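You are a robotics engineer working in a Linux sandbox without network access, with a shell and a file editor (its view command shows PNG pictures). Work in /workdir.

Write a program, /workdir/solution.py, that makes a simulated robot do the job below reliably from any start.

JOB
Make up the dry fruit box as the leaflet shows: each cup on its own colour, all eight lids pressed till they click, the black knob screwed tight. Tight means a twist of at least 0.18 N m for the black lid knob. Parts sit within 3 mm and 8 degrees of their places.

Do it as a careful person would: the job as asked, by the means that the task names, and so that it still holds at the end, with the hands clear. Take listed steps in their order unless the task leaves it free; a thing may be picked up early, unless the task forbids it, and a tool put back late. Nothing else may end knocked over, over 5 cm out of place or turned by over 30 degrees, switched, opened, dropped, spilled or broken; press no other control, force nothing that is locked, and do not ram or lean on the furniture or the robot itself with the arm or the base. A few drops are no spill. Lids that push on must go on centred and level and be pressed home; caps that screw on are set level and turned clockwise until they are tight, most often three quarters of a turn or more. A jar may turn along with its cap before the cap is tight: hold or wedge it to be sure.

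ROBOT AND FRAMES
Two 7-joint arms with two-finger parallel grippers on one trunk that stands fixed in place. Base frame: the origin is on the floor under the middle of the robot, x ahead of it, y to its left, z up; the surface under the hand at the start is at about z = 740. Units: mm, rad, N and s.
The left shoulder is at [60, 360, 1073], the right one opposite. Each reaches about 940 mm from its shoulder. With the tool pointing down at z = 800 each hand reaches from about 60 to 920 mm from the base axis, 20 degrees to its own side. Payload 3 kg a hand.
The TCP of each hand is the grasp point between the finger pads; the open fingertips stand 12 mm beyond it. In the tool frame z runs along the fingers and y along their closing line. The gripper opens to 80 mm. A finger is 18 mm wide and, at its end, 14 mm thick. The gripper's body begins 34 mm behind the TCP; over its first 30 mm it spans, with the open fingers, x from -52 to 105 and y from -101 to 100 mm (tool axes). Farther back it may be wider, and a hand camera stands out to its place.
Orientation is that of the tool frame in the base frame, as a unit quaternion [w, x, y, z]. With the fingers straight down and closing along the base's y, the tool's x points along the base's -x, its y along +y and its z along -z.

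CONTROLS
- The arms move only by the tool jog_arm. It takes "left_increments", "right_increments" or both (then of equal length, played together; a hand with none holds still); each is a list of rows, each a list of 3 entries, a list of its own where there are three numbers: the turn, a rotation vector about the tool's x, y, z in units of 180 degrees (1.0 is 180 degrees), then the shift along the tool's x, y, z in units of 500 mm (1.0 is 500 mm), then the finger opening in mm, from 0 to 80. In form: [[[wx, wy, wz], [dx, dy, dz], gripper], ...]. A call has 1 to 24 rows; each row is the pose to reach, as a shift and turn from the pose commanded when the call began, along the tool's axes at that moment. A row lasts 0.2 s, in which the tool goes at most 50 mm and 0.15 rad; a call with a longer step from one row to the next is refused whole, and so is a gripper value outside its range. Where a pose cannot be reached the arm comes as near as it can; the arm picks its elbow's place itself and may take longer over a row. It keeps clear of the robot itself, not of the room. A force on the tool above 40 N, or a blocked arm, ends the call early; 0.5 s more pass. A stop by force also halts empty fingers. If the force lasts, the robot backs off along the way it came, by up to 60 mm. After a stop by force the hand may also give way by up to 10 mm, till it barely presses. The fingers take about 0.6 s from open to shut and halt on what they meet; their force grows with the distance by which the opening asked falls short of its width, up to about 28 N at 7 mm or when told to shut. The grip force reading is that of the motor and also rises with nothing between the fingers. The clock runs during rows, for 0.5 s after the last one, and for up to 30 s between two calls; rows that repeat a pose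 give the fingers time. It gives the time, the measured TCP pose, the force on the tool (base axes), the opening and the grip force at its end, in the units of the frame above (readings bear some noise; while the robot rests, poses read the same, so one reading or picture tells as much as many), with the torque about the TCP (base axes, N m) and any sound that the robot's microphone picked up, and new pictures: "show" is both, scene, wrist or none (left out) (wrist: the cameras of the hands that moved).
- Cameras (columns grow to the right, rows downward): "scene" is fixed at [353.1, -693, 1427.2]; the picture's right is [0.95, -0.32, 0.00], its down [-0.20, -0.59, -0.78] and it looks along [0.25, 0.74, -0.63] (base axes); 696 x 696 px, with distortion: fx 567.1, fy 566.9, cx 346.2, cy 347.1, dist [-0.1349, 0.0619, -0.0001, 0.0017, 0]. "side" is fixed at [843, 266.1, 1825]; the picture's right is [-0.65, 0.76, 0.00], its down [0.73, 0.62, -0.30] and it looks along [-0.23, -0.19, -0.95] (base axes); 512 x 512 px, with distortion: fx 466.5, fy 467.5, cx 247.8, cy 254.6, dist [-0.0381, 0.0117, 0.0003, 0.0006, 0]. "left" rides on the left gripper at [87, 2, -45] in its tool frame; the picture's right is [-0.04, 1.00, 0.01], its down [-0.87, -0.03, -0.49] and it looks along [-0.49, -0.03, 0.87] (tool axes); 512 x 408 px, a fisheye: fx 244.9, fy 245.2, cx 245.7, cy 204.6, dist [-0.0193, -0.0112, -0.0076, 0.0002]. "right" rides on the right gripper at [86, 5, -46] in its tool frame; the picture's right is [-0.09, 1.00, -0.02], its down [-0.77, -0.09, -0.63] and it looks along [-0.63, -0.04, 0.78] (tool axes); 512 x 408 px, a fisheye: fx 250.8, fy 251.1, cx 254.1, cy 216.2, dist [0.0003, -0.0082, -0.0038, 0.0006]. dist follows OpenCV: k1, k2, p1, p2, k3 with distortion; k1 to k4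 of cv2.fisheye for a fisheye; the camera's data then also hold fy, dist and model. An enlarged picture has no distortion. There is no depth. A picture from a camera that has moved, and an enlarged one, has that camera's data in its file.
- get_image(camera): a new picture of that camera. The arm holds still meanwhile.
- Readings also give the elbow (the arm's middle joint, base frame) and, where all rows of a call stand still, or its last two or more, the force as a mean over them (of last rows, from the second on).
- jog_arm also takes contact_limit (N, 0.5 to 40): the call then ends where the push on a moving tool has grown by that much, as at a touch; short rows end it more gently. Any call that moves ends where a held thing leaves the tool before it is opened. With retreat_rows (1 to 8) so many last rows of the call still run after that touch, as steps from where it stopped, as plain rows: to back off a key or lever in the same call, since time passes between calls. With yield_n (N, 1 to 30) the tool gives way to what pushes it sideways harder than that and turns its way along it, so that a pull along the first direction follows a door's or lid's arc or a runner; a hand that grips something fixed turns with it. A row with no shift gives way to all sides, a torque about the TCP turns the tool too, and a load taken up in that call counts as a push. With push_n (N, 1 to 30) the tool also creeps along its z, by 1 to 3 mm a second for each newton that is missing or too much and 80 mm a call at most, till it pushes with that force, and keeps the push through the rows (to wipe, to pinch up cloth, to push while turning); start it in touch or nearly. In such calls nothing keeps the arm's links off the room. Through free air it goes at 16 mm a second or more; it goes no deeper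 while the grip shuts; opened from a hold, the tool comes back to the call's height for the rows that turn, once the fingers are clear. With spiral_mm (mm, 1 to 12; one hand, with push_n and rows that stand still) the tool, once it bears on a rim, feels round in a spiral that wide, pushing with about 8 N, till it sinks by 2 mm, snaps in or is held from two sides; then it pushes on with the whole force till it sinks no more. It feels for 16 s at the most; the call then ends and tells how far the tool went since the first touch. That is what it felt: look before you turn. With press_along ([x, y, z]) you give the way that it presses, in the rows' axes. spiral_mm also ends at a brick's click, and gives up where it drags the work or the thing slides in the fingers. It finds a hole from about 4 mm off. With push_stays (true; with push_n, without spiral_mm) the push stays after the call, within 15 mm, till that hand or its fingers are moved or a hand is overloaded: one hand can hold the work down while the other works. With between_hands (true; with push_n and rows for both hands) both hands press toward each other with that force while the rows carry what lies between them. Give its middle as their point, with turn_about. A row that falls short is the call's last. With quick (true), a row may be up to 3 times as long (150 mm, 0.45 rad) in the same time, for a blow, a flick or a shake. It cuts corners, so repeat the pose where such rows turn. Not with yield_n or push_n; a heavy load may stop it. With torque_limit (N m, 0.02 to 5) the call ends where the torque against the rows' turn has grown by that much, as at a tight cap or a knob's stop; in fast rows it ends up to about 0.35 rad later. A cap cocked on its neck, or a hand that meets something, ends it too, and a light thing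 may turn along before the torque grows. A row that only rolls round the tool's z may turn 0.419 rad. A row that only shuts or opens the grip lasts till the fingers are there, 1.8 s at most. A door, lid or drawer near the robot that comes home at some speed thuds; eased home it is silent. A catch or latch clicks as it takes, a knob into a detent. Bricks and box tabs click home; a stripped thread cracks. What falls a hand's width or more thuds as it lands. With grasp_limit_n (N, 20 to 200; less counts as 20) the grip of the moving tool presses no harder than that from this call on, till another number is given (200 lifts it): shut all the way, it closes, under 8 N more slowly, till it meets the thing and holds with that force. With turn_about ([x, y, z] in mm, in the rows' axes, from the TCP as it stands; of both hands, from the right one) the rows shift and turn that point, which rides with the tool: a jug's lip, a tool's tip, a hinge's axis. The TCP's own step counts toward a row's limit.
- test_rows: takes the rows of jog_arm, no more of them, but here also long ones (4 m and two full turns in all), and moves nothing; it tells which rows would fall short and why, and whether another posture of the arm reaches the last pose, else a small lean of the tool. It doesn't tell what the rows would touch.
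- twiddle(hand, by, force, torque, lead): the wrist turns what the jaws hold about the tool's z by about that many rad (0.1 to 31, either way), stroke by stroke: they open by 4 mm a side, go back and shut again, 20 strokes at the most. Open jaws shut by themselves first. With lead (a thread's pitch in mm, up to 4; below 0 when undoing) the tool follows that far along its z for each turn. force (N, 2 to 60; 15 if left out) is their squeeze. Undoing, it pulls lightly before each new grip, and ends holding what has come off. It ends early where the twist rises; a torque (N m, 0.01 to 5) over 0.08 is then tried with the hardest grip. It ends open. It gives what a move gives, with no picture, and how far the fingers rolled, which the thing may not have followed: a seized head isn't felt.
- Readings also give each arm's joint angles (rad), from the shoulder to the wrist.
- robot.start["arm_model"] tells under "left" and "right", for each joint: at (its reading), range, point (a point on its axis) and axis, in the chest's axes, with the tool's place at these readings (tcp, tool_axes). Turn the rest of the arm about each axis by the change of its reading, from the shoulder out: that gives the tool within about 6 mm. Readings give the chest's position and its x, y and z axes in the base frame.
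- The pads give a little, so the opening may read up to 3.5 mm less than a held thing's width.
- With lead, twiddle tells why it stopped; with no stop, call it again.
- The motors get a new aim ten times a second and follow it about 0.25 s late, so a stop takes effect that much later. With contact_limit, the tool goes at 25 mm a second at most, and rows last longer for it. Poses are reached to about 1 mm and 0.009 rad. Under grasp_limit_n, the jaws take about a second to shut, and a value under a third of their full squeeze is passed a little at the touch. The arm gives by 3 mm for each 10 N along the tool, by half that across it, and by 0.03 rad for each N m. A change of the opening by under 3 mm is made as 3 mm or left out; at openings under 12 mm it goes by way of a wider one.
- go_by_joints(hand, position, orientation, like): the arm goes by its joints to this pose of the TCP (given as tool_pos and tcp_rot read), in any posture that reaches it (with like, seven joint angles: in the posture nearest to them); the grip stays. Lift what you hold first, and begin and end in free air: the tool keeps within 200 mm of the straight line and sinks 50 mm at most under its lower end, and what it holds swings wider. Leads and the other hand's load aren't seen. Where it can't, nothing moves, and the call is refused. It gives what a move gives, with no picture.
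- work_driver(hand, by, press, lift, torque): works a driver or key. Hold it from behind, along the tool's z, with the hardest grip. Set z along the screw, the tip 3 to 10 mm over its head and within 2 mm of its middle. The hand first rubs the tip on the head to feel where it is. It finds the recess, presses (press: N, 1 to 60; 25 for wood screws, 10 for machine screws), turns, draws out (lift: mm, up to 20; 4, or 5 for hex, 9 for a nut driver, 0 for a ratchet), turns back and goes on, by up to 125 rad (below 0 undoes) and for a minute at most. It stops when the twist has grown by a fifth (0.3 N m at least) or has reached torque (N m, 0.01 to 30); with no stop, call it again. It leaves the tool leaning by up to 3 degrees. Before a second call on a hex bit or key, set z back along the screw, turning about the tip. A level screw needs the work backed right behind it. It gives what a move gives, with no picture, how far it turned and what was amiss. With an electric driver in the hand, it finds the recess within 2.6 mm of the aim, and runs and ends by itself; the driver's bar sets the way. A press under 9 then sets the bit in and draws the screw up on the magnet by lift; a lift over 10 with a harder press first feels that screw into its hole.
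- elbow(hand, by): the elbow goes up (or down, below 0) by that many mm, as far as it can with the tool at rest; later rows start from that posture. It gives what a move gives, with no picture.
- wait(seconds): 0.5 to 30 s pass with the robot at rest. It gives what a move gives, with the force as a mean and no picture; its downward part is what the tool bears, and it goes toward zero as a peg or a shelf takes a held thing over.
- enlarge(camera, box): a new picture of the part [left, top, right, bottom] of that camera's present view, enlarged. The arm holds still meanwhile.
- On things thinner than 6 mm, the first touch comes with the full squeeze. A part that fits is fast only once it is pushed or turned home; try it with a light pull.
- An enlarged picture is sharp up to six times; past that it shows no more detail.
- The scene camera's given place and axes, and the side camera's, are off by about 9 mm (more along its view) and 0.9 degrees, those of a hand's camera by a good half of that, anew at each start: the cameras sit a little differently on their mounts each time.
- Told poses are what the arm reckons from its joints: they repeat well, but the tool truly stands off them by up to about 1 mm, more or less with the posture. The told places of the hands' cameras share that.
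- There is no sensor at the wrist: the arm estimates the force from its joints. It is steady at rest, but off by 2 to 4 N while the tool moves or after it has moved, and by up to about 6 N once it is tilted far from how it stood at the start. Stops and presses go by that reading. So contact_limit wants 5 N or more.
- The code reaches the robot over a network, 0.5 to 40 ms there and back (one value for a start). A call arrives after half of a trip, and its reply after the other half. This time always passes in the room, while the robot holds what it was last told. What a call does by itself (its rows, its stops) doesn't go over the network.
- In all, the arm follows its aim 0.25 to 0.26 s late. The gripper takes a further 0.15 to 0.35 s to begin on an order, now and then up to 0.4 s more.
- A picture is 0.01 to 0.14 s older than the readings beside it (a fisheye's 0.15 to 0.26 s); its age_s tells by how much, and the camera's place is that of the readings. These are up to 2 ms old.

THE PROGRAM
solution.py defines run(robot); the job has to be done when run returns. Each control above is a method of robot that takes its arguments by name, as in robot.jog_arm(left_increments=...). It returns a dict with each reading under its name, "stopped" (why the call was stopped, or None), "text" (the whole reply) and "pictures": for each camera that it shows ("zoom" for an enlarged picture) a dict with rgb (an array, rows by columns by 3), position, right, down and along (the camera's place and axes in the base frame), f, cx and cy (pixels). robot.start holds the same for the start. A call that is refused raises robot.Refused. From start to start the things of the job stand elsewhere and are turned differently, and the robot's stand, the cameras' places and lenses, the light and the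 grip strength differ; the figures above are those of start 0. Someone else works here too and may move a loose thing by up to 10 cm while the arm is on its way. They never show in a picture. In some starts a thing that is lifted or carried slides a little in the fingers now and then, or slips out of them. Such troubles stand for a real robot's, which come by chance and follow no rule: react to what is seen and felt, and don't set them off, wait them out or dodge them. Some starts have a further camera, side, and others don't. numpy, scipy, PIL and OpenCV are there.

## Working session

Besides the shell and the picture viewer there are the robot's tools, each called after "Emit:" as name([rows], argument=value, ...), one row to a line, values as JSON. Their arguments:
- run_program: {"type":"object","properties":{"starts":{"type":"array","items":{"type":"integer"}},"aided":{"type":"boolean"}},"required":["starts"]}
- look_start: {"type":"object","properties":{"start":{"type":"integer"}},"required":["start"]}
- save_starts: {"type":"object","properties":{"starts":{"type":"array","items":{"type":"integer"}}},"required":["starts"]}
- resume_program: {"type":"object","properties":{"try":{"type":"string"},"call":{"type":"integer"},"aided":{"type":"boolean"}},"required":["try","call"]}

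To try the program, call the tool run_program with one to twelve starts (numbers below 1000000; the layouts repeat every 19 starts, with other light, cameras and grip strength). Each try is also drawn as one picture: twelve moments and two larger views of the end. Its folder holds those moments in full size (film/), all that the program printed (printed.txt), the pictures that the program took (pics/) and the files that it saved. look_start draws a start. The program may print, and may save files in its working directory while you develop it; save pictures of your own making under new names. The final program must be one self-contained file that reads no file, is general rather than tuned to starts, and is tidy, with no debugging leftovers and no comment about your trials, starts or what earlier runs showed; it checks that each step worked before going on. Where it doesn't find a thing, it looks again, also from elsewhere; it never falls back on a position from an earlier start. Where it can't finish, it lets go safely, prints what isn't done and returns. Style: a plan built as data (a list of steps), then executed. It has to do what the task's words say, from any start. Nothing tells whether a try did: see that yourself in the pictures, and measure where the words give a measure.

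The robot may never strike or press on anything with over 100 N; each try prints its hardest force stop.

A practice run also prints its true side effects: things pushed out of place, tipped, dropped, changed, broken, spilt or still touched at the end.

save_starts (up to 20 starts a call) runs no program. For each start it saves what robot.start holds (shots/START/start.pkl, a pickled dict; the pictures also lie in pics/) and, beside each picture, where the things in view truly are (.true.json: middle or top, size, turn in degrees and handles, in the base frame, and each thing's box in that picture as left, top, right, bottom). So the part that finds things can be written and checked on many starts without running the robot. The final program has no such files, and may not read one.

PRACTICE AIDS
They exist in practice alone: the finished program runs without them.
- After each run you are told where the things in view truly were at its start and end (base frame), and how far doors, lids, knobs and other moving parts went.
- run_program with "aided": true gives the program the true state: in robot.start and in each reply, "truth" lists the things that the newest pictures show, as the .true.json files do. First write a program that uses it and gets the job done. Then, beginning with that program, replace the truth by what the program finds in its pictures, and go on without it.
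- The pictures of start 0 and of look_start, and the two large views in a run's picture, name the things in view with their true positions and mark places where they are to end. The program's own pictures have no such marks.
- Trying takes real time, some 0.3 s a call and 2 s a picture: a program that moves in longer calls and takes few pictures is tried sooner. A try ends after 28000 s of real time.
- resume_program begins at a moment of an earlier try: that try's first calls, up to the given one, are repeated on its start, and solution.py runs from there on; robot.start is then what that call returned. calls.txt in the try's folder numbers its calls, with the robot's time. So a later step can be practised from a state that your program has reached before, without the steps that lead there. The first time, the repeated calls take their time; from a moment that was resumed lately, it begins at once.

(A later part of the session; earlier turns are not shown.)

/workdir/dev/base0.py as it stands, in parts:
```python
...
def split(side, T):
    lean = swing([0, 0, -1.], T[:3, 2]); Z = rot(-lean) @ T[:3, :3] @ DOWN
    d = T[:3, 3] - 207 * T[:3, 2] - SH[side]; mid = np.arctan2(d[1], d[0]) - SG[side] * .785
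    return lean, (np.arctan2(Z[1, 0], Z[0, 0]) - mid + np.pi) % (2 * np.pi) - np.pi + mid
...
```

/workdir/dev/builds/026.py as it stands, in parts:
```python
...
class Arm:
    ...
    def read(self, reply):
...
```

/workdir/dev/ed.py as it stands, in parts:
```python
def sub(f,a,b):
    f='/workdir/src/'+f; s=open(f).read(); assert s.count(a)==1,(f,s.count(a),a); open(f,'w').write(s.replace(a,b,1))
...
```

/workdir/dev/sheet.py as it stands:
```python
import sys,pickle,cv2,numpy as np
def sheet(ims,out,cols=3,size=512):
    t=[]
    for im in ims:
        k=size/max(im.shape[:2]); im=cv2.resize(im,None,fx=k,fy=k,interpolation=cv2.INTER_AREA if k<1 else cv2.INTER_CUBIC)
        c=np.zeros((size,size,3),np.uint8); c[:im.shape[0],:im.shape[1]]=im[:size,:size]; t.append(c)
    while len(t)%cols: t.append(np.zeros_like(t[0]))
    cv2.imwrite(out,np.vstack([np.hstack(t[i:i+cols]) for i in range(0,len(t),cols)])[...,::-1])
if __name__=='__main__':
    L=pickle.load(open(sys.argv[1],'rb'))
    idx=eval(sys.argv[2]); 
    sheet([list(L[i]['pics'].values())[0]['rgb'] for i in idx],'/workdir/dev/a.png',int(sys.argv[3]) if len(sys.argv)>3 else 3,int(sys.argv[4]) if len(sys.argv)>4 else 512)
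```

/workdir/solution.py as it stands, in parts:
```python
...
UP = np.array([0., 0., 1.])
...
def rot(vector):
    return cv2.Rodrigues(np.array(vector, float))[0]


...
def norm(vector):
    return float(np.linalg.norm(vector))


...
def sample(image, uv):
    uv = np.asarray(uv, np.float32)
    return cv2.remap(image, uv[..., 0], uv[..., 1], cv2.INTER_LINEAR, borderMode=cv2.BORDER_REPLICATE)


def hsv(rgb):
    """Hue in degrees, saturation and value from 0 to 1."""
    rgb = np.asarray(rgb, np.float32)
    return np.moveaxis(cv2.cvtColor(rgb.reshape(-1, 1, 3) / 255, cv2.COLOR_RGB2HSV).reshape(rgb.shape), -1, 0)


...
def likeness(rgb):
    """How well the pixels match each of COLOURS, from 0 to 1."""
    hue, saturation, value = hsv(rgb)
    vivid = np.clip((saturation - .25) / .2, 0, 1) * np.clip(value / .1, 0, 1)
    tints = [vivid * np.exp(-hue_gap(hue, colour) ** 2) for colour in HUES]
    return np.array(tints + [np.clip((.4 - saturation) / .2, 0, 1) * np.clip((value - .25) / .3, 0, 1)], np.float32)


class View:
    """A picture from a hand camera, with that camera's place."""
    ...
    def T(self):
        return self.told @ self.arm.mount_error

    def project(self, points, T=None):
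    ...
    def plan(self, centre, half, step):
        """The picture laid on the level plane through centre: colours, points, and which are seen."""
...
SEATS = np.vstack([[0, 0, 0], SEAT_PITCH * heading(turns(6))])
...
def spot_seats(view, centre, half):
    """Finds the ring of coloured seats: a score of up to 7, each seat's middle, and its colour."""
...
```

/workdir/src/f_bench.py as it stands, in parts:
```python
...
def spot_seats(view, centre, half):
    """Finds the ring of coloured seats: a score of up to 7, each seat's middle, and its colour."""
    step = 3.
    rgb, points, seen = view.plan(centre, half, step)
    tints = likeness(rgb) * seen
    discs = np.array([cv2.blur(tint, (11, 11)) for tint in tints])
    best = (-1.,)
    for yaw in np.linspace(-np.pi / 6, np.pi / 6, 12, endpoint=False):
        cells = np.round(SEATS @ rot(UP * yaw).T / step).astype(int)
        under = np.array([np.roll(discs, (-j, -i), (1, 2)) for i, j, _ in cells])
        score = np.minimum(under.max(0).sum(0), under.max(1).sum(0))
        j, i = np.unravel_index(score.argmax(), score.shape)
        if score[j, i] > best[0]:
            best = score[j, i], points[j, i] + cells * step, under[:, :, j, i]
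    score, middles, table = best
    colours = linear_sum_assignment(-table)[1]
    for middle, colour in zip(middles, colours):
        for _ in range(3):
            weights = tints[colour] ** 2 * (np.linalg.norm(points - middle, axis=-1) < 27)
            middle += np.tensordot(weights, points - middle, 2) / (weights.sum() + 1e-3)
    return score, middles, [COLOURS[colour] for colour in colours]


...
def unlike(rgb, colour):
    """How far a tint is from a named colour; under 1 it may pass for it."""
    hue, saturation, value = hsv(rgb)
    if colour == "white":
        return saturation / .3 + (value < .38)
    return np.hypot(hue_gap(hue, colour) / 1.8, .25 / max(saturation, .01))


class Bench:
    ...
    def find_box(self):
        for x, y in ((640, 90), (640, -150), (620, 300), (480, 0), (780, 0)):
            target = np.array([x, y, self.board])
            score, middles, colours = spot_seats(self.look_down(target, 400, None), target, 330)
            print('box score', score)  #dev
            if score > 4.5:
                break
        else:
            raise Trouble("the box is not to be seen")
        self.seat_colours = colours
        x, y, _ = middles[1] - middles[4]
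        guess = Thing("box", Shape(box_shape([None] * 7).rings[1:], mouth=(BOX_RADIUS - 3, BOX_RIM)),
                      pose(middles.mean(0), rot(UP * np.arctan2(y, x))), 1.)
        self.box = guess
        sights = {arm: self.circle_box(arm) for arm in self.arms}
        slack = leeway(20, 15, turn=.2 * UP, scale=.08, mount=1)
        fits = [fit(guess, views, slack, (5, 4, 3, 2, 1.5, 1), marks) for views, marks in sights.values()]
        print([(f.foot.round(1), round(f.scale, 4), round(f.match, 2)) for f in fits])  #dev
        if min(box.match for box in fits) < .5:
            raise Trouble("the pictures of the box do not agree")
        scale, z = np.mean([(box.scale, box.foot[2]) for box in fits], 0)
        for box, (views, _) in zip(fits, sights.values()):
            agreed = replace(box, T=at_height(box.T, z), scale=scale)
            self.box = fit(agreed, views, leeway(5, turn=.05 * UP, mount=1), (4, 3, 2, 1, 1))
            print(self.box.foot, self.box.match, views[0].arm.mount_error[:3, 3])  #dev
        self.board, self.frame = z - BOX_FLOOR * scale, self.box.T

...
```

```bash
cd /workdir; cat dev/load.py | head -50; cat > dev/b1.py <<'EOF'
import sys,glob,json,cv2,numpy as np,types,re
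sys.path.insert(0,'/workdir')
import solution as S
def view(f):
    p=json.load(open(f[:-4]+'.json')); p['rgb']=cv2.imread(f)[...,::-1].copy()
    arm=types.SimpleNamespace(width=80,mount_error=np.eye(4))
    return S.View(p,arm)
if __name__=='__main__':
    np.set_printoptions(precision=2,suppress=True,linewidth=200)
    print(S.COLOURS)
    for f in sorted(glob.glob('runs/026_start2013/pics/0[0-5]*_[lr]*.png'))[2:]:
        v=view(f); t=np.array([*v.T[:2,3],750.])
        sc,m,c=S.spot_seats(v,t,330)
        px=[np.median(S.sample(v.smooth,v.project(mm+np.random.uniform(-10,10,(1,60,3))*[1,1,0]))[0],0) for mm in m]
        o=[c.index(k) for k in S.COLOURS]
        px=np.array(px)[o]
        h,s,val=S.hsv(px)
        print(f[-13:],round(sc,2),m.mean(0)[:2].round(),np.diag(S.likeness(px)),h.round(),s,val)
EOF
python3 dev/b1.py
```

```text
import pickle,cv2,numpy as np,glob,sys,re
sys.path.insert(0,'/workdir/dev')
from sheet import sheet
np.set_printoptions(suppress=True,linewidth=200,precision=2)
def records(run):
    out=[]
    with open(glob.glob(f'/workdir/runs/{run}/rec.pkl')[0],'rb') as f:
        while True:
            try: n,kw,r=pickle.load(f)
            except EOFError: break
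            if isinstance(r,dict):
                for p in r['pictures'].values(): p['rgb']=cv2.imdecode(p['rgb'],-1)
            out.append((n,kw,r))
    return out
class Fake:
    class Refused(Exception): pass
    def __init__(s,rec): s.start=rec[0][2]
def src(g,pat='*'):
    for f in sorted(glob.glob(f'/workdir/src/{pat}.py')): exec(compile(open(f).read(),f,'exec'),g)
def draw(v, Ps, k=2, col=(0,255,255)):
    im = cv2.resize(v.rgb, None, fx=k, fy=k, interpolation=cv2.INTER_CUBIC)
    for P in Ps:
        for u in v.project(P):
            if np.abs(u).max()<3000: cv2.circle(im, tuple(np.round(((u + .5) * k - .5)*4).astype(int)), 6, col, -1, cv2.LINE_AA, 2)
    return im
def tagged(run,g):
    rec=records(run); rb=Fake(rec); A={s:g['Arm'](rb,s) for s in ('left','right')}; out=[]; tag=''
    for l in open(f'/workdir/runs/{run}/printed.txt'):
        m=re.match(r'  #(\d+) (enlarge|get_image)',l)
        if m:
            last=[r for n,kw,r in rec[:int(m[1])] if isinstance(r,dict) and 't' in r][-1]
            for a in A.values(): a.read(last)
            n,kw,r=rec[int(m[1])]; v=g['View'](list(r['pictures'].values())[0],A[kw['camera']]); v.tag=tag.strip(); v.n=int(m[1]); out.append(v)
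        elif not l.startswith('  #'): tag=l
    return rec,A,out
def recal(run,g,tag='cal'):
    """Calibration from the recorded box views of a run."""
    rec,A,V=tagged(run,g); b=g['Bench'](list(A.values()))
    it=iter(V); b.look_down=lambda *a,**k: next(it)
    for a in A.values():
        a.move=lambda *x,**k: None; a.look=lambda *x,**k: next(it)
    import io,contextlib
    with contextlib.redirect_stdout(io.StringIO()): b.find_box()
    return rec,A,list(it),b
class End(BaseException): pass
class Replay(Fake):
    def __init__(s,rec,stop=None): s.rec=rec; s.start=rec[0][2]; s.n=0; s.stop=stop or len(rec)-1
    def __getattr__(s,name):
        def call(**kw):
            s.n+=1
('red', 'orange', 'yellow', 'green', 'blue', 'purple', 'white')
/004_left.png 4.49 [580. 126.] [0.43 0.67 0.86 1.   0.94 0.69 1.  ] [ 11.  30.  53. 133. 223. 267. 128.] [0.72 0.75 0.69 0.47 0.6  0.39 0.05] [0.6  0.63 0.58 0.41 0.5  0.41 0.75]
008_right.png 3.77 [578. 129.] [0.57 0.87 0.   0.79 0.97 0.5  0.09] [  8.  27.  48. 118. 221. 289.  31.] [0.85 0.88 0.16 0.51 0.63 0.41 0.3 ] [0.45 0.49 0.55 0.27 0.28 0.23 0.3 ]
/012_left.png 4.2 [582. 120.] [0.47 0.71 0.86 0.59 0.93 0.65 1.  ] [ 10.  30.  53. 132. 224. 268. 139.] [0.64 0.71 0.67 0.37 0.53 0.38 0.06] [0.56 0.55 0.51 0.41 0.44 0.33 0.68]
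016_right.png 4.5 [583. 131.] [0.6  0.88 1.   0.77 0.98 0.64 0.76] [  8.  27.  47. 118. 220. 287.  47.] [0.83 0.86 0.84 0.51 0.63 0.43 0.15] [0.4  0.45 0.3  0.25 0.25 0.18 0.48]
018_right.png 4.19 [579. 129.] [0.56 0.9  1.   0.72 0.97 0.47 0.96] [  9.  26.  46. 116. 221. 289.  48.] [0.82 0.84 0.81 0.5  0.56 0.4  0.16] [0.44 0.47 0.38 0.27 0.28 0.23 0.54]
/022_left.png 4.52 [579. 125.] [0.45 0.71 0.87 1.   0.93 0.63 1.  ] [ 11.  30.  53. 134. 223. 268. 130.] [0.73 0.76 0.69 0.47 0.6  0.38 0.05] [0.55 0.58 0.52 0.37 0.45 0.35 0.68]
026_right.png 3.81 [577. 125.] [0.58 0.88 0.07 0.79 0.99 0.28 0.03] [  8.  27.  25. 119. 219. 292. 355.] [0.84 0.87 0.38 0.51 0.62 0.35 0.14] [0.49 0.54 0.22 0.29 0.29 0.25 0.26]
/030_left.png 4.14 [581. 121.] [0.46 0.73 0.85 0.58 0.93 0.68 1.  ] [ 10.  29.  53. 132. 223. 268. 132.] [0.63 0.71 0.67 0.37 0.53 0.39 0.05] [0.61 0.62 0.56 0.45 0.52 0.37 0.74]
034_right.png 4.39 [582. 129.] [0.59 0.9  1.   0.78 0.97 0.67 0.64] [  8.  26.  47. 118. 221. 287.  50.] [0.83 0.86 0.86 0.52 0.64 0.44 0.14] [0.37 0.42 0.29 0.23 0.24 0.18 0.44]
037_right.png 4.23 [580. 128.] [0.58 0.9  1.   0.76 0.98 0.39 1.  ] [  8.  26.  46. 117. 220. 290.  47.] [0.81 0.84 0.78 0.5  0.56 0.38 0.16] [0.47 0.52 0.43 0.28 0.31 0.24 0.56]
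/041_left.png 4.5 [580. 125.] [0.46 0.67 0.86 1.   0.93 0.66 1.  ] [ 10.  30.  53. 133. 223. 267. 130.] [0.73 0.76 0.7  0.47 0.6  0.38 0.05] [0.53 0.57 0.51 0.35 0.44 0.34 0.66]
045_right.png 3.77 [576. 124.] [0.58 0.86 0.16 0.77 0.99 0.39 0.08] [  8.  27.  29. 118. 219. 291.   5.] [0.85 0.88 0.39 0.52 0.63 0.39 0.19] [0.46 0.49 0.21 0.27 0.28 0.24 0.27]
/049_left.png 4.15 [582. 120.] [0.46 0.74 0.84 0.5  0.92 0.65 1.  ] [ 10.  29.  53. 132. 224. 268. 133.] [0.63 0.71 0.67 0.35 0.54 0.38 0.05] [0.59 0.6  0.54 0.43 0.48 0.34 0.71]
053_right.png 4.76 [582. 128.] [0.59 0.89 1.   0.79 0.99 0.7  0.9 ] [  8.  26.  46. 119. 219. 287.  48.] [0.83 0.86 0.85 0.5  0.61 0.46 0.16] [0.46 0.51 0.43 0.26 0.27 0.23 0.52]
```

View /workdir/runs/026_start2013/pics/004_left.png

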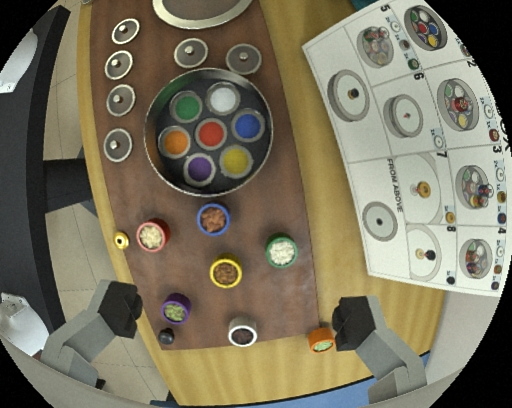

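```bash
cd /workdir; cat > dev/b2.py <<'EOF'
from b1 import *
from solution import *
def spot(view, centre, half, scales=(1,), blur=11, hide=None):
    step = 3.
    rgb, points, seen = view.plan(centre, half, step)
    if hide is not None: seen = seen & ~hide(points)
    tints = likeness(rgb) * seen
    discs = np.array([cv2.blur(tint, (blur, blur)) for tint in tints])
    best = (-1.,)
    for yaw,sc in itertools.product(np.linspace(-np.pi / 6, np.pi / 6, 12, endpoint=False),scales):
        cells = np.round(sc*SEATS @ rot(UP * yaw).T / step).astype(int)
        under = np.array([np.roll(discs, (-j, -i), (1, 2)) for i, j, _ in cells])
        score = np.minimum(under.max(0).sum(0), under.max(1).sum(0))
        j, i = np.unravel_index(score.argmax(), score.shape)
        if score[j, i] > best[0]:
            best = score[j, i], points[j, i] + cells * step, under[:, :, j, i], sc
    score, middles, table, sc = best
    r,c = linear_sum_assignment(-table)
    return score, middles, c, table[r,c].sum(), table[r,c].min(), sc
seen=set()
for d in sorted(glob.glob('/workdir/runs/0*'))[::-1]:
    st=d.split('start')[1]
    fs=[f for f in sorted(glob.glob(d+'/pics/0[0-1]*_[lr]*.png')) if '/000_' not in f]
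    if st in seen or not fs or int(d[14:17])<8: continue
    seen.add(st)
    for f in fs[:4]:
        v=view(f); t=np.array([*v.T[:2,3],v.T[2,3]-400])
        if abs(t[2]-750)>30: continue
        a=spot(v,t,330); b=spot(v,t,330,(.92,1,1.08),9)
        c=b[1].mean(0)
        h=spot(v,t,330,(.92,1,1.08),9,lambda p:np.linalg.norm(p-c,axis=-1)<85)
        h2=spot(v,t,330,(.92,1,1.08),9,lambda p:(np.linalg.norm(p-c,axis=-1)<85)&(p[...,1]>c[1]))
        print(st,f[-13:-4],'old %.2f new %.2f asg %.2f min %.2f sc %.2f same %d | none %.2f %.2f %.2f| half %.2f %.2f %.2f off %d'%(a[0],b[0],b[3],b[4],b[5],norm(a[1].mean(0)-c),h[0],h[3],h[4],h2[0],h2[3],h2[4],norm(h2[1].mean(0)-c)),flush=True)
EOF
cd dev; time python3 b2.py
```

```text
2017 /004_left old 5.80 new 6.27 asg 6.27 min 0.68 sc 1.00 same 0 | none 2.87 2.84 0.00| half 3.84 3.81 0.00 off 63
2013 /004_left old 4.39 new 5.37 asg 5.37 min 0.44 sc 0.92 same 0 | none 2.81 2.77 0.00| half 2.81 2.77 0.00 off 323
2013 008_right old 3.87 new 4.99 asg 4.99 min 0.20 sc 0.92 same 4 | none 2.82 2.81 0.00| half 2.82 2.81 0.00 off 165
2013 /012_left old 4.03 new 4.97 asg 4.97 min 0.44 sc 0.92 same 0 | none 2.97 2.80 0.00| half 3.07 2.78 0.00 off 109
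2013 016_right old 4.40 new 5.28 asg 5.28 min 0.47 sc 0.92 same 0 | none 2.95 2.91 0.00| half 2.95 2.91 0.00 off 165
2012 /004_left old 5.77 new 6.28 asg 6.28 min 0.60 sc 1.00 same 3 | none 2.99 2.96 0.00| half 3.89 3.71 0.00 off 65
2010 /004_left old 4.36 new 5.28 asg 5.28 min 0.40 sc 0.92 same 0 | none 3.10 3.09 0.00| half 3.20 3.17 0.00 off 131
2010 008_right old 5.09 new 6.38 asg 6.38 min 0.84 sc 0.92 same 3 | none 2.66 2.66 0.00| half 3.55 3.54 0.00 off 57
2009 /004_left old 6.17 new 6.52 asg 6.52 min 0.77 sc 1.00 same 0 | none 3.28 3.25 0.00| half 3.76 3.76 0.00 off 61
2008 /004_left old 4.93 new 5.28 asg 5.28 min 0.40 sc 1.00 same 0 | none 3.09 3.00 0.00| half 3.09 3.00 0.00 off 203
2007 /004_left old 6.26 new 6.65 asg 6.65 min 0.85 sc 1.00 same 3 | none 3.21 3.20 0.00| half 3.77 3.73 0.00 off 68
2006 /004_left old 5.89 new 6.37 asg 6.37 min 0.77 sc 1.00 same 0 | none 2.69 2.32 0.00| half 3.66 3.66 0.00 off 9
2005 /004_left old 5.56 new 5.89 asg 5.89 min 0.60 sc 1.00 same 3 | none 2.63 2.63 0.00| half 3.29 3.29 0.00 off 108
2004 /004_left old 5.44 new 6.01 asg 6.01 min 0.57 sc 1.00 same 0 | none 3.04 3.04 0.00| half 3.97 3.97 0.00 off 63
2003 /003_left old 5.99 new 6.39 asg 6.39 min 0.66 sc 1.00 same 0 | none 3.19 3.19 0.00| half 3.88 3.88 0.00 off 6
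2001 /003_left old 4.79 new 5.64 asg 5.64 min 0.49 sc 0.92 same 0 | none 2.17 2.16 0.00| half 3.17 2.93 0.00 off 58
151 /004_left old 5.77 new 6.39 asg 6.39 min 0.71 sc 0.92 same 0 | none 2.85 2.85 0.00| half 3.39 3.38 0.00 off 59
150 /003_left old 5.75 new 6.31 asg 6.31 min 0.59 sc 1.08 same 3 | none 2.89 2.79 0.00| half 3.72 3.62 0.00 off 70
149 /004_left old 5.08 new 6.01 asg 6.01 min 0.62 sc 0.92 same 3 | none 2.37 2.37 0.00| half 3.15 3.10 -0.00 off 95
145 /004_left old 5.35 new 5.70 asg 5.70 min 0.54 sc 1.00 same 0 | none 3.20 3.20 0.00| half 3.88 3.81 0.00 off 101
140 /004_left old 5.44 new 6.38 asg 6.38 min 0.76 sc 0.92 same 0 | none 3.21 3.13 0.00| half 3.68 3.68 0.00 off 6
139 /004_left old 4.52 new 5.19 asg 5.19 min 0.26 sc 0.92 same 0 | none 2.31 2.31 0.00| half 3.41 3.41 0.00 off 59
138 /004_left old 5.48 new 5.89 asg 5.89 min 0.66 sc 1.00 same 0 | none 2.78 2.67 0.00| half 3.65 3.65 0.00 off 63
137 /004_left old 4.75 new 5.90 asg 5.90 min 0.52 sc 0.92 same 0 | none 2.72 2.64 0.00| half 3.38 3.38 0.00 off 57
136 /004_left old 6.38 new 6.68 asg 6.68 min 0.91 sc 1.00 same 0 | none 2.52 2.52 0.00| half 4.06 4.06 0.00 off 9
135 /004_left old 6.01 new 6.59 asg 6.59 min 0.80 sc 1.08 same 0 | none 3.01 2.98 0.00| half 4.09 4.09 0.00 off 9
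134 /004_left old 5.32 new 6.57 asg 6.57 min 0.88 sc 0.92 same 0 | none 2.66 2.63 0.00| half 3.64 3.64 0.00 off 3
133 /004_left old 6.14 new 6.52 asg 6.52 min 0.66 sc 1.00 same 3 | none 3.10 3.03 -0.00| half 3.63 3.55 0.00 off 63
132 /004_left old 5.05 new 5.96 asg 5.96 min 0.57 sc 0.92 same 3 | none 2.98 2.92 0.00| half 3.24 3.24 0.00 off 59
131 /003_left old 5.10 new 5.59 asg 5.59 min 0.53 sc 1.00 same 3 | none 2.36 2.25 0.00| half 3.91 3.91 0.00 off 63
130 /004_left old 4.44 new 5.60 asg 5.60 min 0.38 sc 0.92 same 0 | none 2.76 2.62 0.00| half 3.28 3.22 0.00 off 123
130 008_right old 4.46 new 5.54 asg 5.54 min 0.68 sc 0.92 same 0 | none 2.75 2.75 0.00| half 3.84 3.84 0.00 off 56
130 /012_left old 2.22 new 2.52 asg 2.52 min 0.00 sc 1.08 same 150 | none 2.46 2.44 0.00| half 2.46 2.44 0.00 off 283
130 /014_left old 5.18 new 6.15 asg 6.15 min 0.66 sc 0.92 same 3 | none 2.85 2.85 0.00| half 3.61 3.61 0.00 off 58
129 /004_left old 5.14 new 6.42 asg 6.42 min 0.80 sc 0.92 same 3 | none 2.74 2.72 0.00| half 3.47 3.44 0.00 off 60
128 /004_left old 5.97 new 6.36 asg 6.36 min 0.72 sc 1.00 same 0 | none 3.02 3.01 0.00| half 3.49 3.49 0.00 off 6
127 /004_left old 6.03 new 6.37 asg 6.37 min 0.68 sc 1.00 same 0 | none 2.83 2.79 0.00| half 3.84 3.81 0.00 off 66
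126 /004_left old 5.33 new 5.74 asg 5.74 min 0.37 sc 1.08 same 0 | none 3.34 3.34 0.00| half 4.03 4.03 0.00 off 71
125 /004_left old 5.40 new 5.83 asg 5.83 min 0.52 sc 1.00 same 0 | none 3.32 3.32 0.00| half 3.70 3.65 -0.00 off 126
124 /004_left old 6.04 new 6.26 asg 6.26 min 0.78 sc 1.00 same 0 | none 2.66 2.65 0.00| half 3.36 3.30 0.00 off 67
123 /004_left old 5.98 new 6.53 asg 6.53 min 0.69 sc 1.00 same 0 | none 3.17 3.17 0.00| half 3.57 3.55 0.00 off 66
122 /003_left old 4.78 new 5.11 asg 5.11 min 0.27 sc 1.00 same 0 | none 2.56 2.56 0.00| half 3.33 3.33 0.00 off 68
121 /004_left old 4.83 new 5.52 asg 5.52 min 0.50 sc 0.92 same 0 | none 3.65 3.60 0.00| half 3.65 3.60 0.00 off 409
120 /004_left old 5.27 new 6.10 asg 6.10 min 0.52 sc 0.92 same 0 | none 2.83 2.83 0.00| half 3.53 3.53 0.00 off 65
119 /004_left old 6.26 new 6.72 asg 6.72 min 0.92 sc 1.00 same 0 | none 2.88 2.81 0.00| half 4.00 4.00 0.00 off 6
118 /004_left old 4.98 new 6.18 asg 6.18 min 0.58 sc 0.92 same 0 | none 2.70 2.62 0.00| half 3.62 3.62 0.00 off 6
117 /004_left old 5.75 new 6.13 asg 6.13 min 0.57 sc 1.00 same 0 | none 2.54 2.50 0.00| half 3.47 3.47 0.00 off 9
116 /004_left old 6.42 new 6.81 asg 6.81 min 0.91 sc 1.08 same 3 | none 2.96 2.94 0.00| half 4.04 4.04 0.00 off 6
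115 /004_left old 5.13 new 6.09 asg 6.09 min 0.71 sc 0.92 same 3 | none 2.87 2.80 0.00| half 3.50 3.50 0.00 off 60
114 /004_left old 6.21 new 6.67 asg 6.67 min 0.88 sc 1.00 same 0 | none 3.14 3.04 0.00| half 3.57 3.57 0.00 off 6
98 /004_left old 5.41 new 5.79 asg 5.79 min 0.49 sc 1.00 same 0 | none 2.78 2.78 0.00| half 2.93 2.93 0.00 off 67
112 /003_left old 4.77 new 5.22 asg 5.22 min 0.30 sc 1.08 same 0 | none 2.59 2.56 0.00| half 3.81 3.62 0.00 off 66
107 /004_left old 5.89 new 6.26 asg 6.26 min 0.64 sc 1.00 same 3 | none 3.18 3.18 0.00| half 3.66 3.66 0.00 off 66
101 /004_left old 5.31 new 6.14 asg 6.14 min 0.66 sc 0.92 same 0 | none 2.57 2.56 0.00| half 3.54 3.50 0.00 off 63
9 /004_left old 6.17 new 6.67 asg 6.67 min 0.87 sc 1.00 same 0 | none 2.93 2.88 0.00| half 3.98 3.98 0.00 off 66
7 /004_left old 5.35 new 6.06 asg 6.06 min 0.57 sc 0.92 same 0 | none 3.65 3.61 0.00| half 3.65 3.61 0.00 off 403
29 /004_left old 5.88 new 6.33 asg 6.33 min 0.66 sc 1.00 same 0 | none 2.86 2.86 0.00| half 3.96 3.94 0.00 off 102
25 /004_left old 5.39 new 6.23 asg 6.23 min 0.57 sc 0.92 same 0 | none 2.67 2.64 0.00| half 3.76 3.76 0.00 off 65
18 /004_left old 5.36 new 6.21 asg 6.21 min 0.63 sc 0.92 same 0 | none 2.64 2.63 0.00| half 3.48 3.48 0.00 off 62
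14 /004_left old 6.46 new 6.69 asg 6.69 min 0.86 sc 1.00 same 0 | none 2.93 2.93 0.00| half 3.85 3.85 0.00 off 9
13 /004_left old 6.17 new 6.51 asg 6.51 min 0.86 sc 1.00 same 0 | none 2.84 2.84 0.00| half 3.45 3.45 0.00 off 6
12 /004_left old 5.87 new 6.22 asg 6.22 min 0.67 sc 1.08 same 0 | none 3.73 3.72 0.00| half 3.73 3.72 0.00 off 435
11 /004_left old 5.69 new 6.17 asg 6.17 min 0.71 sc 1.00 same 0 | none 2.92 2.92 0.00| half 3.55 3.55 0.00 off 68
8 /004_left old 5.24 new 5.62 asg 5.62 min 0.31 sc 1.00 same 0 | none 2.57 2.45 0.00| half 3.71 3.71 0.00 off 69
6 /004_left old 5.03 new 6.18 asg 6.18 min 0.50 sc 0.92 same 0 | none 2.64 2.64 0.00| half 3.67 3.64 0.00 off 62
36 /004_left old 5.14 new 5.63 asg 5.63 min 0.25 sc 1.08 same 0 | none 2.63 2.55 0.00| half 3.78 3.78 0.00 off 67
16 /004_left old 4.71 new 6.04 asg 6.04 min 0.61 sc 0.92 same 0 | none 3.38 3.26 0.00| half 3.51 3.46 0.00 off 123
15 /004_left old 4.41 new 5.30 asg 5.30 min 0.46 sc 0.92 same 0 | none 2.70 2.69 0.00| half 3.05 3.01 0.00 off 60
15 008_right old 4.93 new 6.28 asg 6.28 min 0.77 sc 0.92 same 0 | none 2.56 2.42 0.00| half 4.15 4.15 0.00 off 59
10 /004_left old 6.46 new 6.77 asg 6.77 min 0.82 sc 1.00 same 0 | none 2.96 2.96 0.00| half 4.12 4.11 0.00 off 64
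5 /004_left old 6.41 new 6.81 asg 6.81 min 0.95 sc 1.00 same 0 | none 2.62 2.62 0.00| half 4.08 4.08 0.00 off 6
2 /004_left old 5.96 new 6.34 asg 6.34 min 0.78 sc 1.08 same 0 | none 3.01 2.98 0.00| half 3.84 3.84 -0.00 off 9
17 /004_left old 5.56 new 6.01 asg 6.01 min 0.58 sc 1.00 same 3 | none 2.76 2.74 0.00| half 3.74 3.48 0.00 off 65
0 /004_left old 6.43 new 6.74 asg 6.74 min 0.91 sc 1.00 same 0 | none 3.13 3.01 0.00| half 3.87 3.87 0.00 off 6
4 /004_left old 5.81 new 6.66 asg 6.66 min 0.82 sc 0.92 same 0 | none 2.93 2.87 0.00| half 3.88 3.88 0.00 off 63
3 /004_left old 6.26 new 6.57 asg 6.57 min 0.85 sc 1.00 same 3 | none 2.88 2.86 0.00| half 3.87 3.79 0.00 off 61
20 /004_left old 4.81 new 5.93 asg 5.93 min 0.60 sc 0.92 same 4 | none 2.75 2.73 0.00| half 3.70 3.70 0.00 off 63
1 /004_left old 5.01 new 6.20 asg 6.20 min 0.66 sc 0.92 same 3 | none 3.06 3.06 0.00| half 3.83 3.83 0.00 off 61
real	0m27.545s
user	0m23.539s
sys	0m3.983s
```

```bash
cd /workdir; sed -n 73,156p src/f_bench.py; sed -n 238,420p src/f_bench.py
```

```text
def unlike(rgb, colour):
    """How far a tint is from a named colour; under 1 it may pass for it."""
    hue, saturation, value = hsv(rgb)
    if colour == "white":
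        return saturation / .3 + (value < .38)
    return np.hypot(hue_gap(hue, colour) / 1.8, .25 / max(saturation, .01))


class Bench:
    """What is known of the box, the loose parts and their surroundings."""

    GOOD = {"cup": .68, "lid": .68, "cover": .6, "collar": .58, "knob": .8}

    def __init__(self, arms, wanted):
        self.arms = arms
        self.box = None
        self.board = 755.       # the height of the board that the parts lie on; a guess till the box is measured
        self.frame = None       # the box's first pose, which tells how the board lies
        self.seat_colours = []
        self.done = []          # (kind, seat) of the parts that are in their places
        self.loose = []
        self.wanted = Counter(wanted)
        self.area, self.back = None, np.inf

    @property
    def scale(self):
        return self.box.scale

    def part(self, kind, T):
        return Thing(kind, KINDS[kind].shape, T, self.scale)

    def place_of(self, kind, seat):
        """A part as it sits when it is in its place."""
        foot = SEATS[self.seat_colours.index(seat) if seat else 0] + UP * KINDS[kind].level
        return replace(self.part(kind, pose(carried(self.box.T, foot * self.scale))), colour=seat if kind == "cup" else "")

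    def on_board(self, thing):
        return thing.moved(UP * (self.board - lowest(thing)))

    def in_place(self, thing, seat):
        off = thing.foot - self.place_of(thing.kind, seat).foot
        return norm(off[:2]) < 4.5 and abs(off[2]) < 4 and thing.tilt < .1

    @property
    def fitted(self):
        return [self.place_of(*part) for part in self.done]

    @property
    def level_parts(self):
        """The loose parts that stand on the board."""
        return [thing for thing in self.loose if thing.tilt < .01 and thing.foot[2] > self.board - 5]

    @property
    def covered(self):
        return ("cover", "") in self.done

    @property
    def filled_box(self):
        filling = [next((kind for kind in ("lid", "cup") if (kind, seat) in self.done), None) for seat in self.seat_colours]
        return replace(self.box, shape=box_shape(filling, self.covered))

    def use(self, arm):
        for other in self.arms:
            if other is not arm:
                other.park()
        return arm

    def nearest_arms(self, point):
        return sorted(self.arms, key=lambda arm: norm(arm.shoulder - point))

    def viewpoints(self, arm, target, distances, slants, rays=(.45,)):
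        """Reachable poses from which the hand's camera has the target in view."""
        for distance, slant, ray, yaw in itertools.product(distances, slants, rays, turns(12)):
            for side in turns(8 if slant else 1):
                back = UP * np.cos(slant) + heading(side) * np.sin(slant)
                axes = tool_axes(yaw)
                axes = rot(swing(axes @ [-np.sin(ray), 0, np.cos(ray)], -back)) @ axes
                T = pose(target + distance * back - axes @ arm.mount[:3, 3], axes)
                ahead, _, above = T[:3, 3] - target
                if axes[2, 2] < -.82 and above > 140 + 2 * max(ahead, 0) and arm.strain(T) < .6:
                    yield T

    def look_down(self, target, height, radius=165.):
                marks += [(view, seats, view.project(middles), np.tile(normal, (7, 1))) for normal in np.eye(2)]
        if len(views) < 4:
            raise Trouble("the box is hidden from a hand's camera")
        return views, marks

    # -- the loose parts

    def candidates(self, kind, view, centre, half, colour=""):
        """Guesses at things on the level plane round centre, the likeliest first; with a colour, at a cup that fell over."""
        step, rings = 2., KINDS[kind].shape.rings
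        hub = UP * rings[0][3] * self.scale
        rgb, points, seen = view.plan(centre + hub, half, step)
        radii = [ring[2] * self.scale / step for ring in rings[:2]]
        if kind == "knob" or colour:
            blot = (likeness(rgb)[COLOURS.index(colour)] if colour else blackness(rgb)) * seen
            score = disc_mean(blot, .8 * radii[0]) - .8 * disc_mean(blot, 2 * radii[1]) + .15
        else:
            score = ring_score(rgb, seen, radii)
            if kind == "collar":
                score *= np.clip(5 * disc_mean(likeness(rgb)[COLOURS.index("yellow")], radii[0]), 0, 1)
        score = cv2.GaussianBlur(score, (0, 0), .8)
        peaks = (score == cv2.dilate(score, np.ones((15, 15)))) & (score > .36)
        guess = replace(self.part(kind, pose(-hub)), colour=colour)
        guess = guess.tumbled_to(heading(0.)).moved(hub / 2) if colour else guess
        return [guess.moved(point) for point in points[peaks][np.argsort(-score[peaks])]]

    def examine(self, guess, view):
        """The thing as this view shows it near the guess, or None if it is not there."""
        if self.in_box(guess.hub):
            view = view.past(self.filled_box)
        if guess.kind == "knob" or guess.fallen:
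            others, slack, reach = map(guess.tumbled_to, [UP, -UP] + leanings(1.45, 18)), leeway(15, 8, .3, .3), 12.
        else:
            others, slack, reach = map(guess.turned_to, [UP] + leanings(.22, 8) + leanings(.45, 8)), leeway(15, 6, .4), 8.
        others = [*others, *guess.along_sight(view, (-8, -4, 4, 8))]
        thing = settle(guess, view, slack, others, reach)
        upended = [thing.turned_to(-UP), *guess.turned_to(-UP).along_sight(view, (0, -10, -20))]
        level = settle(thing.turned_to(UP), view, leeway(15, 6), upended * (guess.kind == "knob"), 5.)
        if level.match > thing.match - (.15 if thing.tilt * girth(thing) < 3 else .03):
            thing = level
        if thing.kind == "cup" and thing.fallen:
            thing = right_way_round(thing, view)
        thing.tint = tint = tint_of(thing, view)
        colours = ["yellow"] if thing.kind == "collar" else [thing.colour] if thing.colour else COLOURS
        looks_right = {"knob": blackness(tint) > .3, "lid": hsv(tint)[1] < .45 or self.in_box(thing.hub),
                       "cover": True}.get(thing.kind, any(unlike(tint, colour) < 1 for colour in colours))
        floor = -4 if self.in_box(thing.hub) else -BOARD - (18 if thing.shape.smooth else 8)
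        lies_low = floor < lowest(thing) - self.board < (90 if self.in_box(thing.hub, girth(thing)) else 10)
        rim = view.project(thing.hub + girth(thing) * heading(turns(12)))
        whole = view.holds(rim).mean() > (.4 if thing.kind == "cover" else .9)
        print('    ex', thing.kind, thing.colour, thing.foot.round(1), round(np.degrees(thing.tilt)), round(thing.match, 2), tint.round(), looks_right, lies_low, whole)  #dev
        return thing if thing.match > self.GOOD[thing.kind] and looks_right and lies_low and whole else None

    def in_box(self, point, margin=5.):
        return norm((point - self.box.foot)[:2]) < BOX_RADIUS * self.scale + margin

    def on_table(self, point):
        ahead, aside, _ = carried(np.linalg.inv(self.frame), point)
        return ahead < 300 and abs(aside) < 680 and not self.in_box(point)

    def scan(self, view, centre, half):
        """Looks for parts on the table; of those seen now and before, the clearest are kept."""
        found = list(self.loose)
        for kind in ("cover", "cup", "lid", "collar", "knob"):
            misses = 0
            for guess in self.candidates(kind, view, np.array([*centre[:2], self.board - 3]), half):
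                sure = [thing for thing in found if thing.match > .88]
                enough = kind != "cup" and sum(thing.kind == kind for thing in sure) >= self.wanted[guess.part]
                if misses < 8 and self.on_table(guess.hub) and not enough and not overlaps(guess, sure):
                    thing = self.examine(guess, view.arm.look(guess.hub, 45) if kind == "knob" else view)
                    found += [thing] if thing else []
                    misses += not thing
        self.loose = []
        for thing in sorted(found, key=lambda thing: -thing.match - girth(thing) / 100):
            if (thing.kind == "cup" or thing.part in self.lacking()) and not overlaps(thing, self.loose):
                self.loose.append(thing)
        self.name_cups()

    def name_cups(self):
        """Shares out the wanted colours among the loose cups, so that a colour cast cannot swap two of them."""
        cups = [thing for thing in self.loose if thing.kind == "cup"]
        colours = [colour for kind, colour in self.wanted if kind == "cup"]
        gaps = np.array([unlike(cup.tint, colour) for cup in cups for colour in colours]).reshape(len(cups), len(colours))
        costs = np.where(gaps < 1, gaps ** 2 - 3 * np.array([cup.match for cup in cups])[:, None], 9)
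        self.loose = [thing for thing in self.loose if thing not in cups]
        for i, j in zip(*linear_sum_assignment(costs)):
            if gaps[i, j] < 1:
                cups[i].colour = colours[j]
                self.loose.append(cups[i])

    def search_fallen(self, view, centre, half):
        """Takes a closer look at each patch that has a lost cup's colour."""
        for colour in [colour for kind, colour in self.lacking() if kind == "cup"]:
            guesses = [guess for guess in self.candidates("cup", view, np.array([*centre[:2], self.board]), half, colour)
                       if not overlaps(guess, self.loose) and self.depth(guess.hub) < self.back + 60]
            seen = filter(None, (self.examine(guess, view.arm.look(guess.point(17), 60)) for guess in guesses[:4]))
            self.loose += sorted(seen, key=lambda thing: -thing.match)[:1]

    def search_box(self):
        """Looks for lost parts that have fallen into the box or onto it."""
        view = self.look_down(self.box.point(BOX_RIM), 230, 135)
        for kind, colour in self.lacking():
            known = [thing.hub for thing in self.fitted if thing.kind == kind]

            def is_new(thing):
                return all(norm(thing.along_sight(view, [hub[2] - thing.hub[2]])[0].hub - hub) >= 8 for hub in known)

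            levels = [self.candidates(kind, view, self.box.point(z), 140 + KINDS[kind].bulk[0][0]) for z in range(0, 80, 11)]
            guesses = [guess for level in levels for guess in list(filter(is_new, level))[:4]]
            seen = [self.examine(replace(guess, colour=colour), view) for guess in guesses]
            seen = [thing for thing in seen if thing and is_new(thing) and thing.match > self.GOOD[kind] + .08]
            self.loose += sorted(seen, key=lambda thing: -thing.match)[:1]

    def lacking(self):
        return self.wanted - Counter(thing.part for thing in self.loose)

    def survey(self, near=None, least=0, height=340):
        """Looks over the table, from more and more places while a wanted thing is not found."""
        places = [(-30, y) for y in (-330, -120, 120, 350)]
        places += [(x, y) for y in (480, 240, 0, -240, -480, -640) for x in (-160, 70)]
        targets = [carried(self.frame, [x, y, 0]) for x, y in places]
        if near is not None:
            targets = [np.array([*near[:2], self.board])] + sorted(targets, key=lambda target: norm(target - near))
        for count, target in enumerate(targets):
            if count < least or self.lacking():
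                with suppress(Trouble):
                    view = self.look_down(target, height)
                    self.scan(view, target, 280)
                    if not least:
                        self.search_fallen(view, target, 280)
                    if count == least and self.lacking():
                        self.search_box()

    def true_up(self, arm):
        """Finds the wrist's axis in its camera's view, by rolling the hand over a part."""
        things = [self.on_board(thing) for thing in self.level_parts if thing.kind in ("cup", "lid")]
        things.sort(key=lambda thing: abs(norm(thing.foot - arm.shoulder) - 600) + 2 * self.depth(thing.foot))
        for thing in things[:4]:
            views, marks = [], []
            for roll, height in ((1.2, 165), (1.2, 95), (-.1, 95), (-1.4, 95), (-2.7, 95), (-1.9, 165)):
                axes = tool_axes(bearing(thing.foot - arm.shoulder) + arm.sign * roll)
                self.travel(arm, pose([*thing.foot[:2], self.board + height], axes))
                view = arm.look(thing.hub, 48)
                seen = settle(thing, view, leeway(15, 6))
                print('roll', seen.foot.round(1), round(seen.match, 2))  #dev
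                if seen.match < .65:
                    break
                views.append(view)
                marks.append(find_edges(seen, view, 1.)[0])
            else:
                before = arm.mount_error
                seen = fit(thing, views, leeway(5, .3, mount=.5), (1.2, 1), marks)
                print('trued', seen.foot.round(1), round(seen.match, 2), arm.mount_error[:3, 3].round(1), [fit(seen, [v], leeway(15, 6)).foot.round(1).tolist() for v in views])  #dev
                if seen.match > .65:
                    return
                arm.mount_error = before
        raise Trouble("the pictures from a hand do not agree")

    # -- room to move

    def mark_out(self):
        """Notes where the board surely is, and the line behind which the leaflet and other things stand."""
        rim = self.box.foot + 80 * heading(turns(12))
        self.area = cv2.convexHull(np.vstack([rim, *(thing.foot for thing in self.level_parts)])[:, :2].astype(np.float32))
        self.back = BOX_RADIUS + 25
        for thing in self.loose:
            self.make_room(thing)

    def make_room(self, thing):
        """Where a part lies, the leaflet is not; one that is off the board may lie right against it."""
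        self.back = max(self.back, self.depth(thing.hub) + girth(thing) + (15 if lowest(thing) > self.board - 6 else 2))

    def depth(self, points):
        """How far behind the box's first place the points lie."""
        return (points - self.frame[:3, 3]) @ self.frame[:3, 0]

    def backdrop(self, points):
        """How high the leaflet may stand at these places."""
        return self.board - BOARD + (self.depth(points) - self.back) / .6

    def travel(self, arm, goal, held=None):
        """Takes the hand to a pose, over all that stands on the table but no higher than it has to."""
        points = np.vstack(hand_points(arm.width))
```

```bash
cd /workdir/dev; python3 - <<'EOF'
from ed import *
f='f_bench.py'
print(open('ed.py').read())
sub(f,"cv2.blur(tint, (11, 11))","cv2.blur(tint, (9, 9))")
sub(f,"""    for yaw in np.linspace(-np.pi / 6, np.pi / 6, 12, endpoint=False):
        cells = np.round(SEATS @ rot(UP * yaw).T / step).astype(int)""","""    for yaw, size in itertools.product(np.linspace(-np.pi / 6, np.pi / 6, 12, endpoint=False), (.88, .94, 1., 1.07)):
        cells = np.round(size * SEATS @ rot(UP * yaw).T / step).astype(int)""")
sub(f,"colours = linear_sum_assignment(-table)[1]","colours = linear_sum_assignment(-np.log(table + 1e-3))[1]")
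sub(f,"            if score > 4.5:","            if score > 4.35:")
EOF
git -C /workdir status 2>/dev/null | head -1; sed -n 1,25p ../src/f_bench.py
cat > b3.py <<'EOF'
from b1 import *
import collections
R=collections.defaultdict(list)
for d in sorted(glob.glob('/workdir/runs/0*')):
    if int(d[14:17])<15: continue
    per=collections.defaultdict(list)
    try: L=open(d+'/printed.txt').read().splitlines()
    except: continue
    for l in L:
        m=re.match(r'\s+ex cup (\w+) \[.*?\] (\d+) ([\d.]+) \[(.*?)\]',l)
        if m and float(m[3])>.8 and int(m[2])<10:
            per[m[1]].append(float(S.unlike(np.array([float(x) for x in m[4].split()]),m[1])))
    for c,v in per.items(): R[c].append((round(max(v),2),round(float(np.median(v)),2),d[14:]))
for c,v in R.items(): print(c,sorted(v)[::-1][:6])
EOF
python3 b3.py
```

```text
def sub(f,a,b):
    f='/workdir/src/'+f; s=open(f).read(); assert s.count(a)==1,(f,s.count(a),a); open(f,'w').write(s.replace(a,b,1))
def span(f,a,z,b):
    """Replaces from a up to (not including) z; z=None: to the end."""
    f='/workdir/src/'+f; s=open(f).read(); i=s.index(a); j=len(s) if z is None else s.index(z,i+1); open(f,'w').write(s[:i]+b+s[j:])

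# ---------------------------------------------------------------- finding things

def spot_seats(view, centre, half):
    """Finds the ring of coloured seats: a score of up to 7, each seat's middle, and its colour."""
    step = 3.
    rgb, points, seen = view.plan(centre, half, step)
    tints = likeness(rgb) * seen
    discs = np.array([cv2.blur(tint, (9, 9)) for tint in tints])
    best = (-1.,)
    for yaw, size in itertools.product(np.linspace(-np.pi / 6, np.pi / 6, 12, endpoint=False), (.88, .94, 1., 1.07)):
        cells = np.round(size * SEATS @ rot(UP * yaw).T / step).astype(int)
        under = np.array([np.roll(discs, (-j, -i), (1, 2)) for i, j, _ in cells])
        score = np.minimum(under.max(0).sum(0), under.max(1).sum(0))
        j, i = np.unravel_index(score.argmax(), score.shape)
        if score[j, i] > best[0]:
            best = score[j, i], points[j, i] + cells * step, under[:, :, j, i]
    score, middles, table = best
    colours = linear_sum_assignment(-np.log(table + 1e-3))[1]
    for middle, colour in zip(middles, colours):
        for _ in range(3):
            weights = tints[colour] ** 2 * (np.linalg.norm(points - middle, axis=-1) < 27)
            middle += np.tensordot(weights, points - middle, 2) / (weights.sum() + 1e-3)
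    return score, middles, [COLOURS[colour] for colour in colours]


yellow [(6.67, 6.67, '025_start137'), (0.73, 0.73, '025_start133'), (0.67, 0.67, '023_start127'), (0.62, 0.51, '015_start0'), (0.59, 0.59, '019_start112'), (0.54, 0.54, '017_start13')]
blue [(0.65, 0.5, '023_start126'), (0.62, 0.45, '017_start12'), (0.6, 0.5, '025_start145'), (0.58, 0.48, '019_start107'), (0.56, 0.56, '020_start117'), (0.52, 0.45, '015_start5')]
red [(0.61, 0.51, '015_start17'), (0.55, 0.54, '023_start123'), (0.55, 0.46, '016_start10'), (0.54, 0.54, '020_start117'), (0.54, 0.51, '016_start16'), (0.52, 0.52, '023_start128')]
green [(2.26, 1.41, '025_start140'), (0.97, 0.97, '023_start124'), (0.81, 0.71, '015_start5'), (0.7, 0.65, '016_start10'), (0.67, 0.66, '016_start6'), (0.65, 0.65, '025_start145')]
purple [(0.83, 0.83, '020_start120'), (0.66, 0.66, '023_start128'), (0.66, 0.61, '023_start130'), (0.63, 0.55, '016_start15'), (0.6, 0.55, '015_start17'), (0.58, 0.58, '025_start138')]
orange [(0.62, 0.62, '025_start135'), (0.62, 0.54, '016_start16'), (0.53, 0.53, '025_start133'), (0.49, 0.49, '017_start7'), (0.47, 0.44, '016_start10'), (0.46, 0.46, '023_start124')]
white [(1.68, 0.88, '020_start116'), (0.53, 0.53, '017_start12'), (0.41, 0.41, '025_start150'), (0.4, 0.4, '025_start145'), (0.39, 0.37, '025_start138'), (0.38, 0.38, '019_start98')]
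```

Emit:
save_starts(starts=[30000,30001,30002,30003,30004,30005,30006,30007,30008,30009,30010,30011,30012,30013,30014,30015,30016,30017,30018,30019])

```text
shots/30000: start.pkl, pics/000_scene.true.json, pics/000_right.true.json, pics/000_left.true.json, pics/000_side.true.json
shots/30001: start.pkl, pics/000_scene.true.json, pics/000_right.true.json, pics/000_left.true.json, pics/000_side.true.json
shots/30002: start.pkl, pics/000_scene.true.json, pics/000_right.true.json, pics/000_left.true.json, pics/000_side.true.json
shots/30003: start.pkl, pics/000_scene.true.json, pics/000_right.true.json, pics/000_left.true.json, pics/000_side.true.json
shots/30004: start.pkl, pics/000_scene.true.json, pics/000_right.true.json, pics/000_left.true.json, pics/000_side.true.json
shots/30005: start.pkl, pics/000_scene.true.json, pics/000_right.true.json, pics/000_left.true.json, pics/000_side.true.json
shots/30006: start.pkl, pics/000_scene.true.json, pics/000_right.true.json, pics/000_left.true.json, pics/000_side.true.json
shots/30007: start.pkl, pics/000_scene.true.json, pics/000_right.true.json, pics/000_left.true.json, pics/000_side.true.json
shots/30008: start.pkl, pics/000_scene.true.json, pics/000_right.true.json, pics/000_left.true.json, pics/000_side.true.json
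shots/30009: start.pkl, pics/000_scene.true.json, pics/000_right.true.json, pics/000_left.true.json, pics/000_side.true.json
shots/30010: start.pkl, pics/000_scene.true.json, pics/000_right.true.json, pics/000_left.true.json, pics/000_side.true.json
shots/30011: start.pkl, pics/000_scene.true.json, pics/000_right.true.json, pics/000_left.true.json, pics/000_side.true.json
shots/30012: start.pkl, pics/000_scene.true.json, pics/000_right.true.json, pics/000_left.true.json, pics/000_side.true.json
shots/30013: start.pkl, pics/000_scene.true.json, pics/000_right.true.json, pics/000_left.true.json, pics/000_side.true.json
shots/30014: start.pkl, pics/000_scene.true.json, pics/000_right.true.json, pics/000_left.true.json, pics/000_side.true.json
shots/30015: start.pkl, pics/000_scene.true.json, pics/000_right.true.json, pics/000_left.true.json, pics/000_side.true.json
shots/30016: start.pkl, pics/000_scene.true.json, pics/000_right.true.json, pics/000_left.true.json, pics/000_side.true.json
shots/30017: start.pkl, pics/000_scene.true.json, pics/000_right.true.json, pics/000_left.true.json, pics/000_side.true.json
shots/30018: start.pkl, pics/000_scene.true.json, pics/000_right.true.json, pics/000_left.true.json, pics/000_side.true.json
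shots/30019: start.pkl, pics/000_scene.true.json, pics/000_right.true.json, pics/000_left.true.json, pics/000_side.true.json
```

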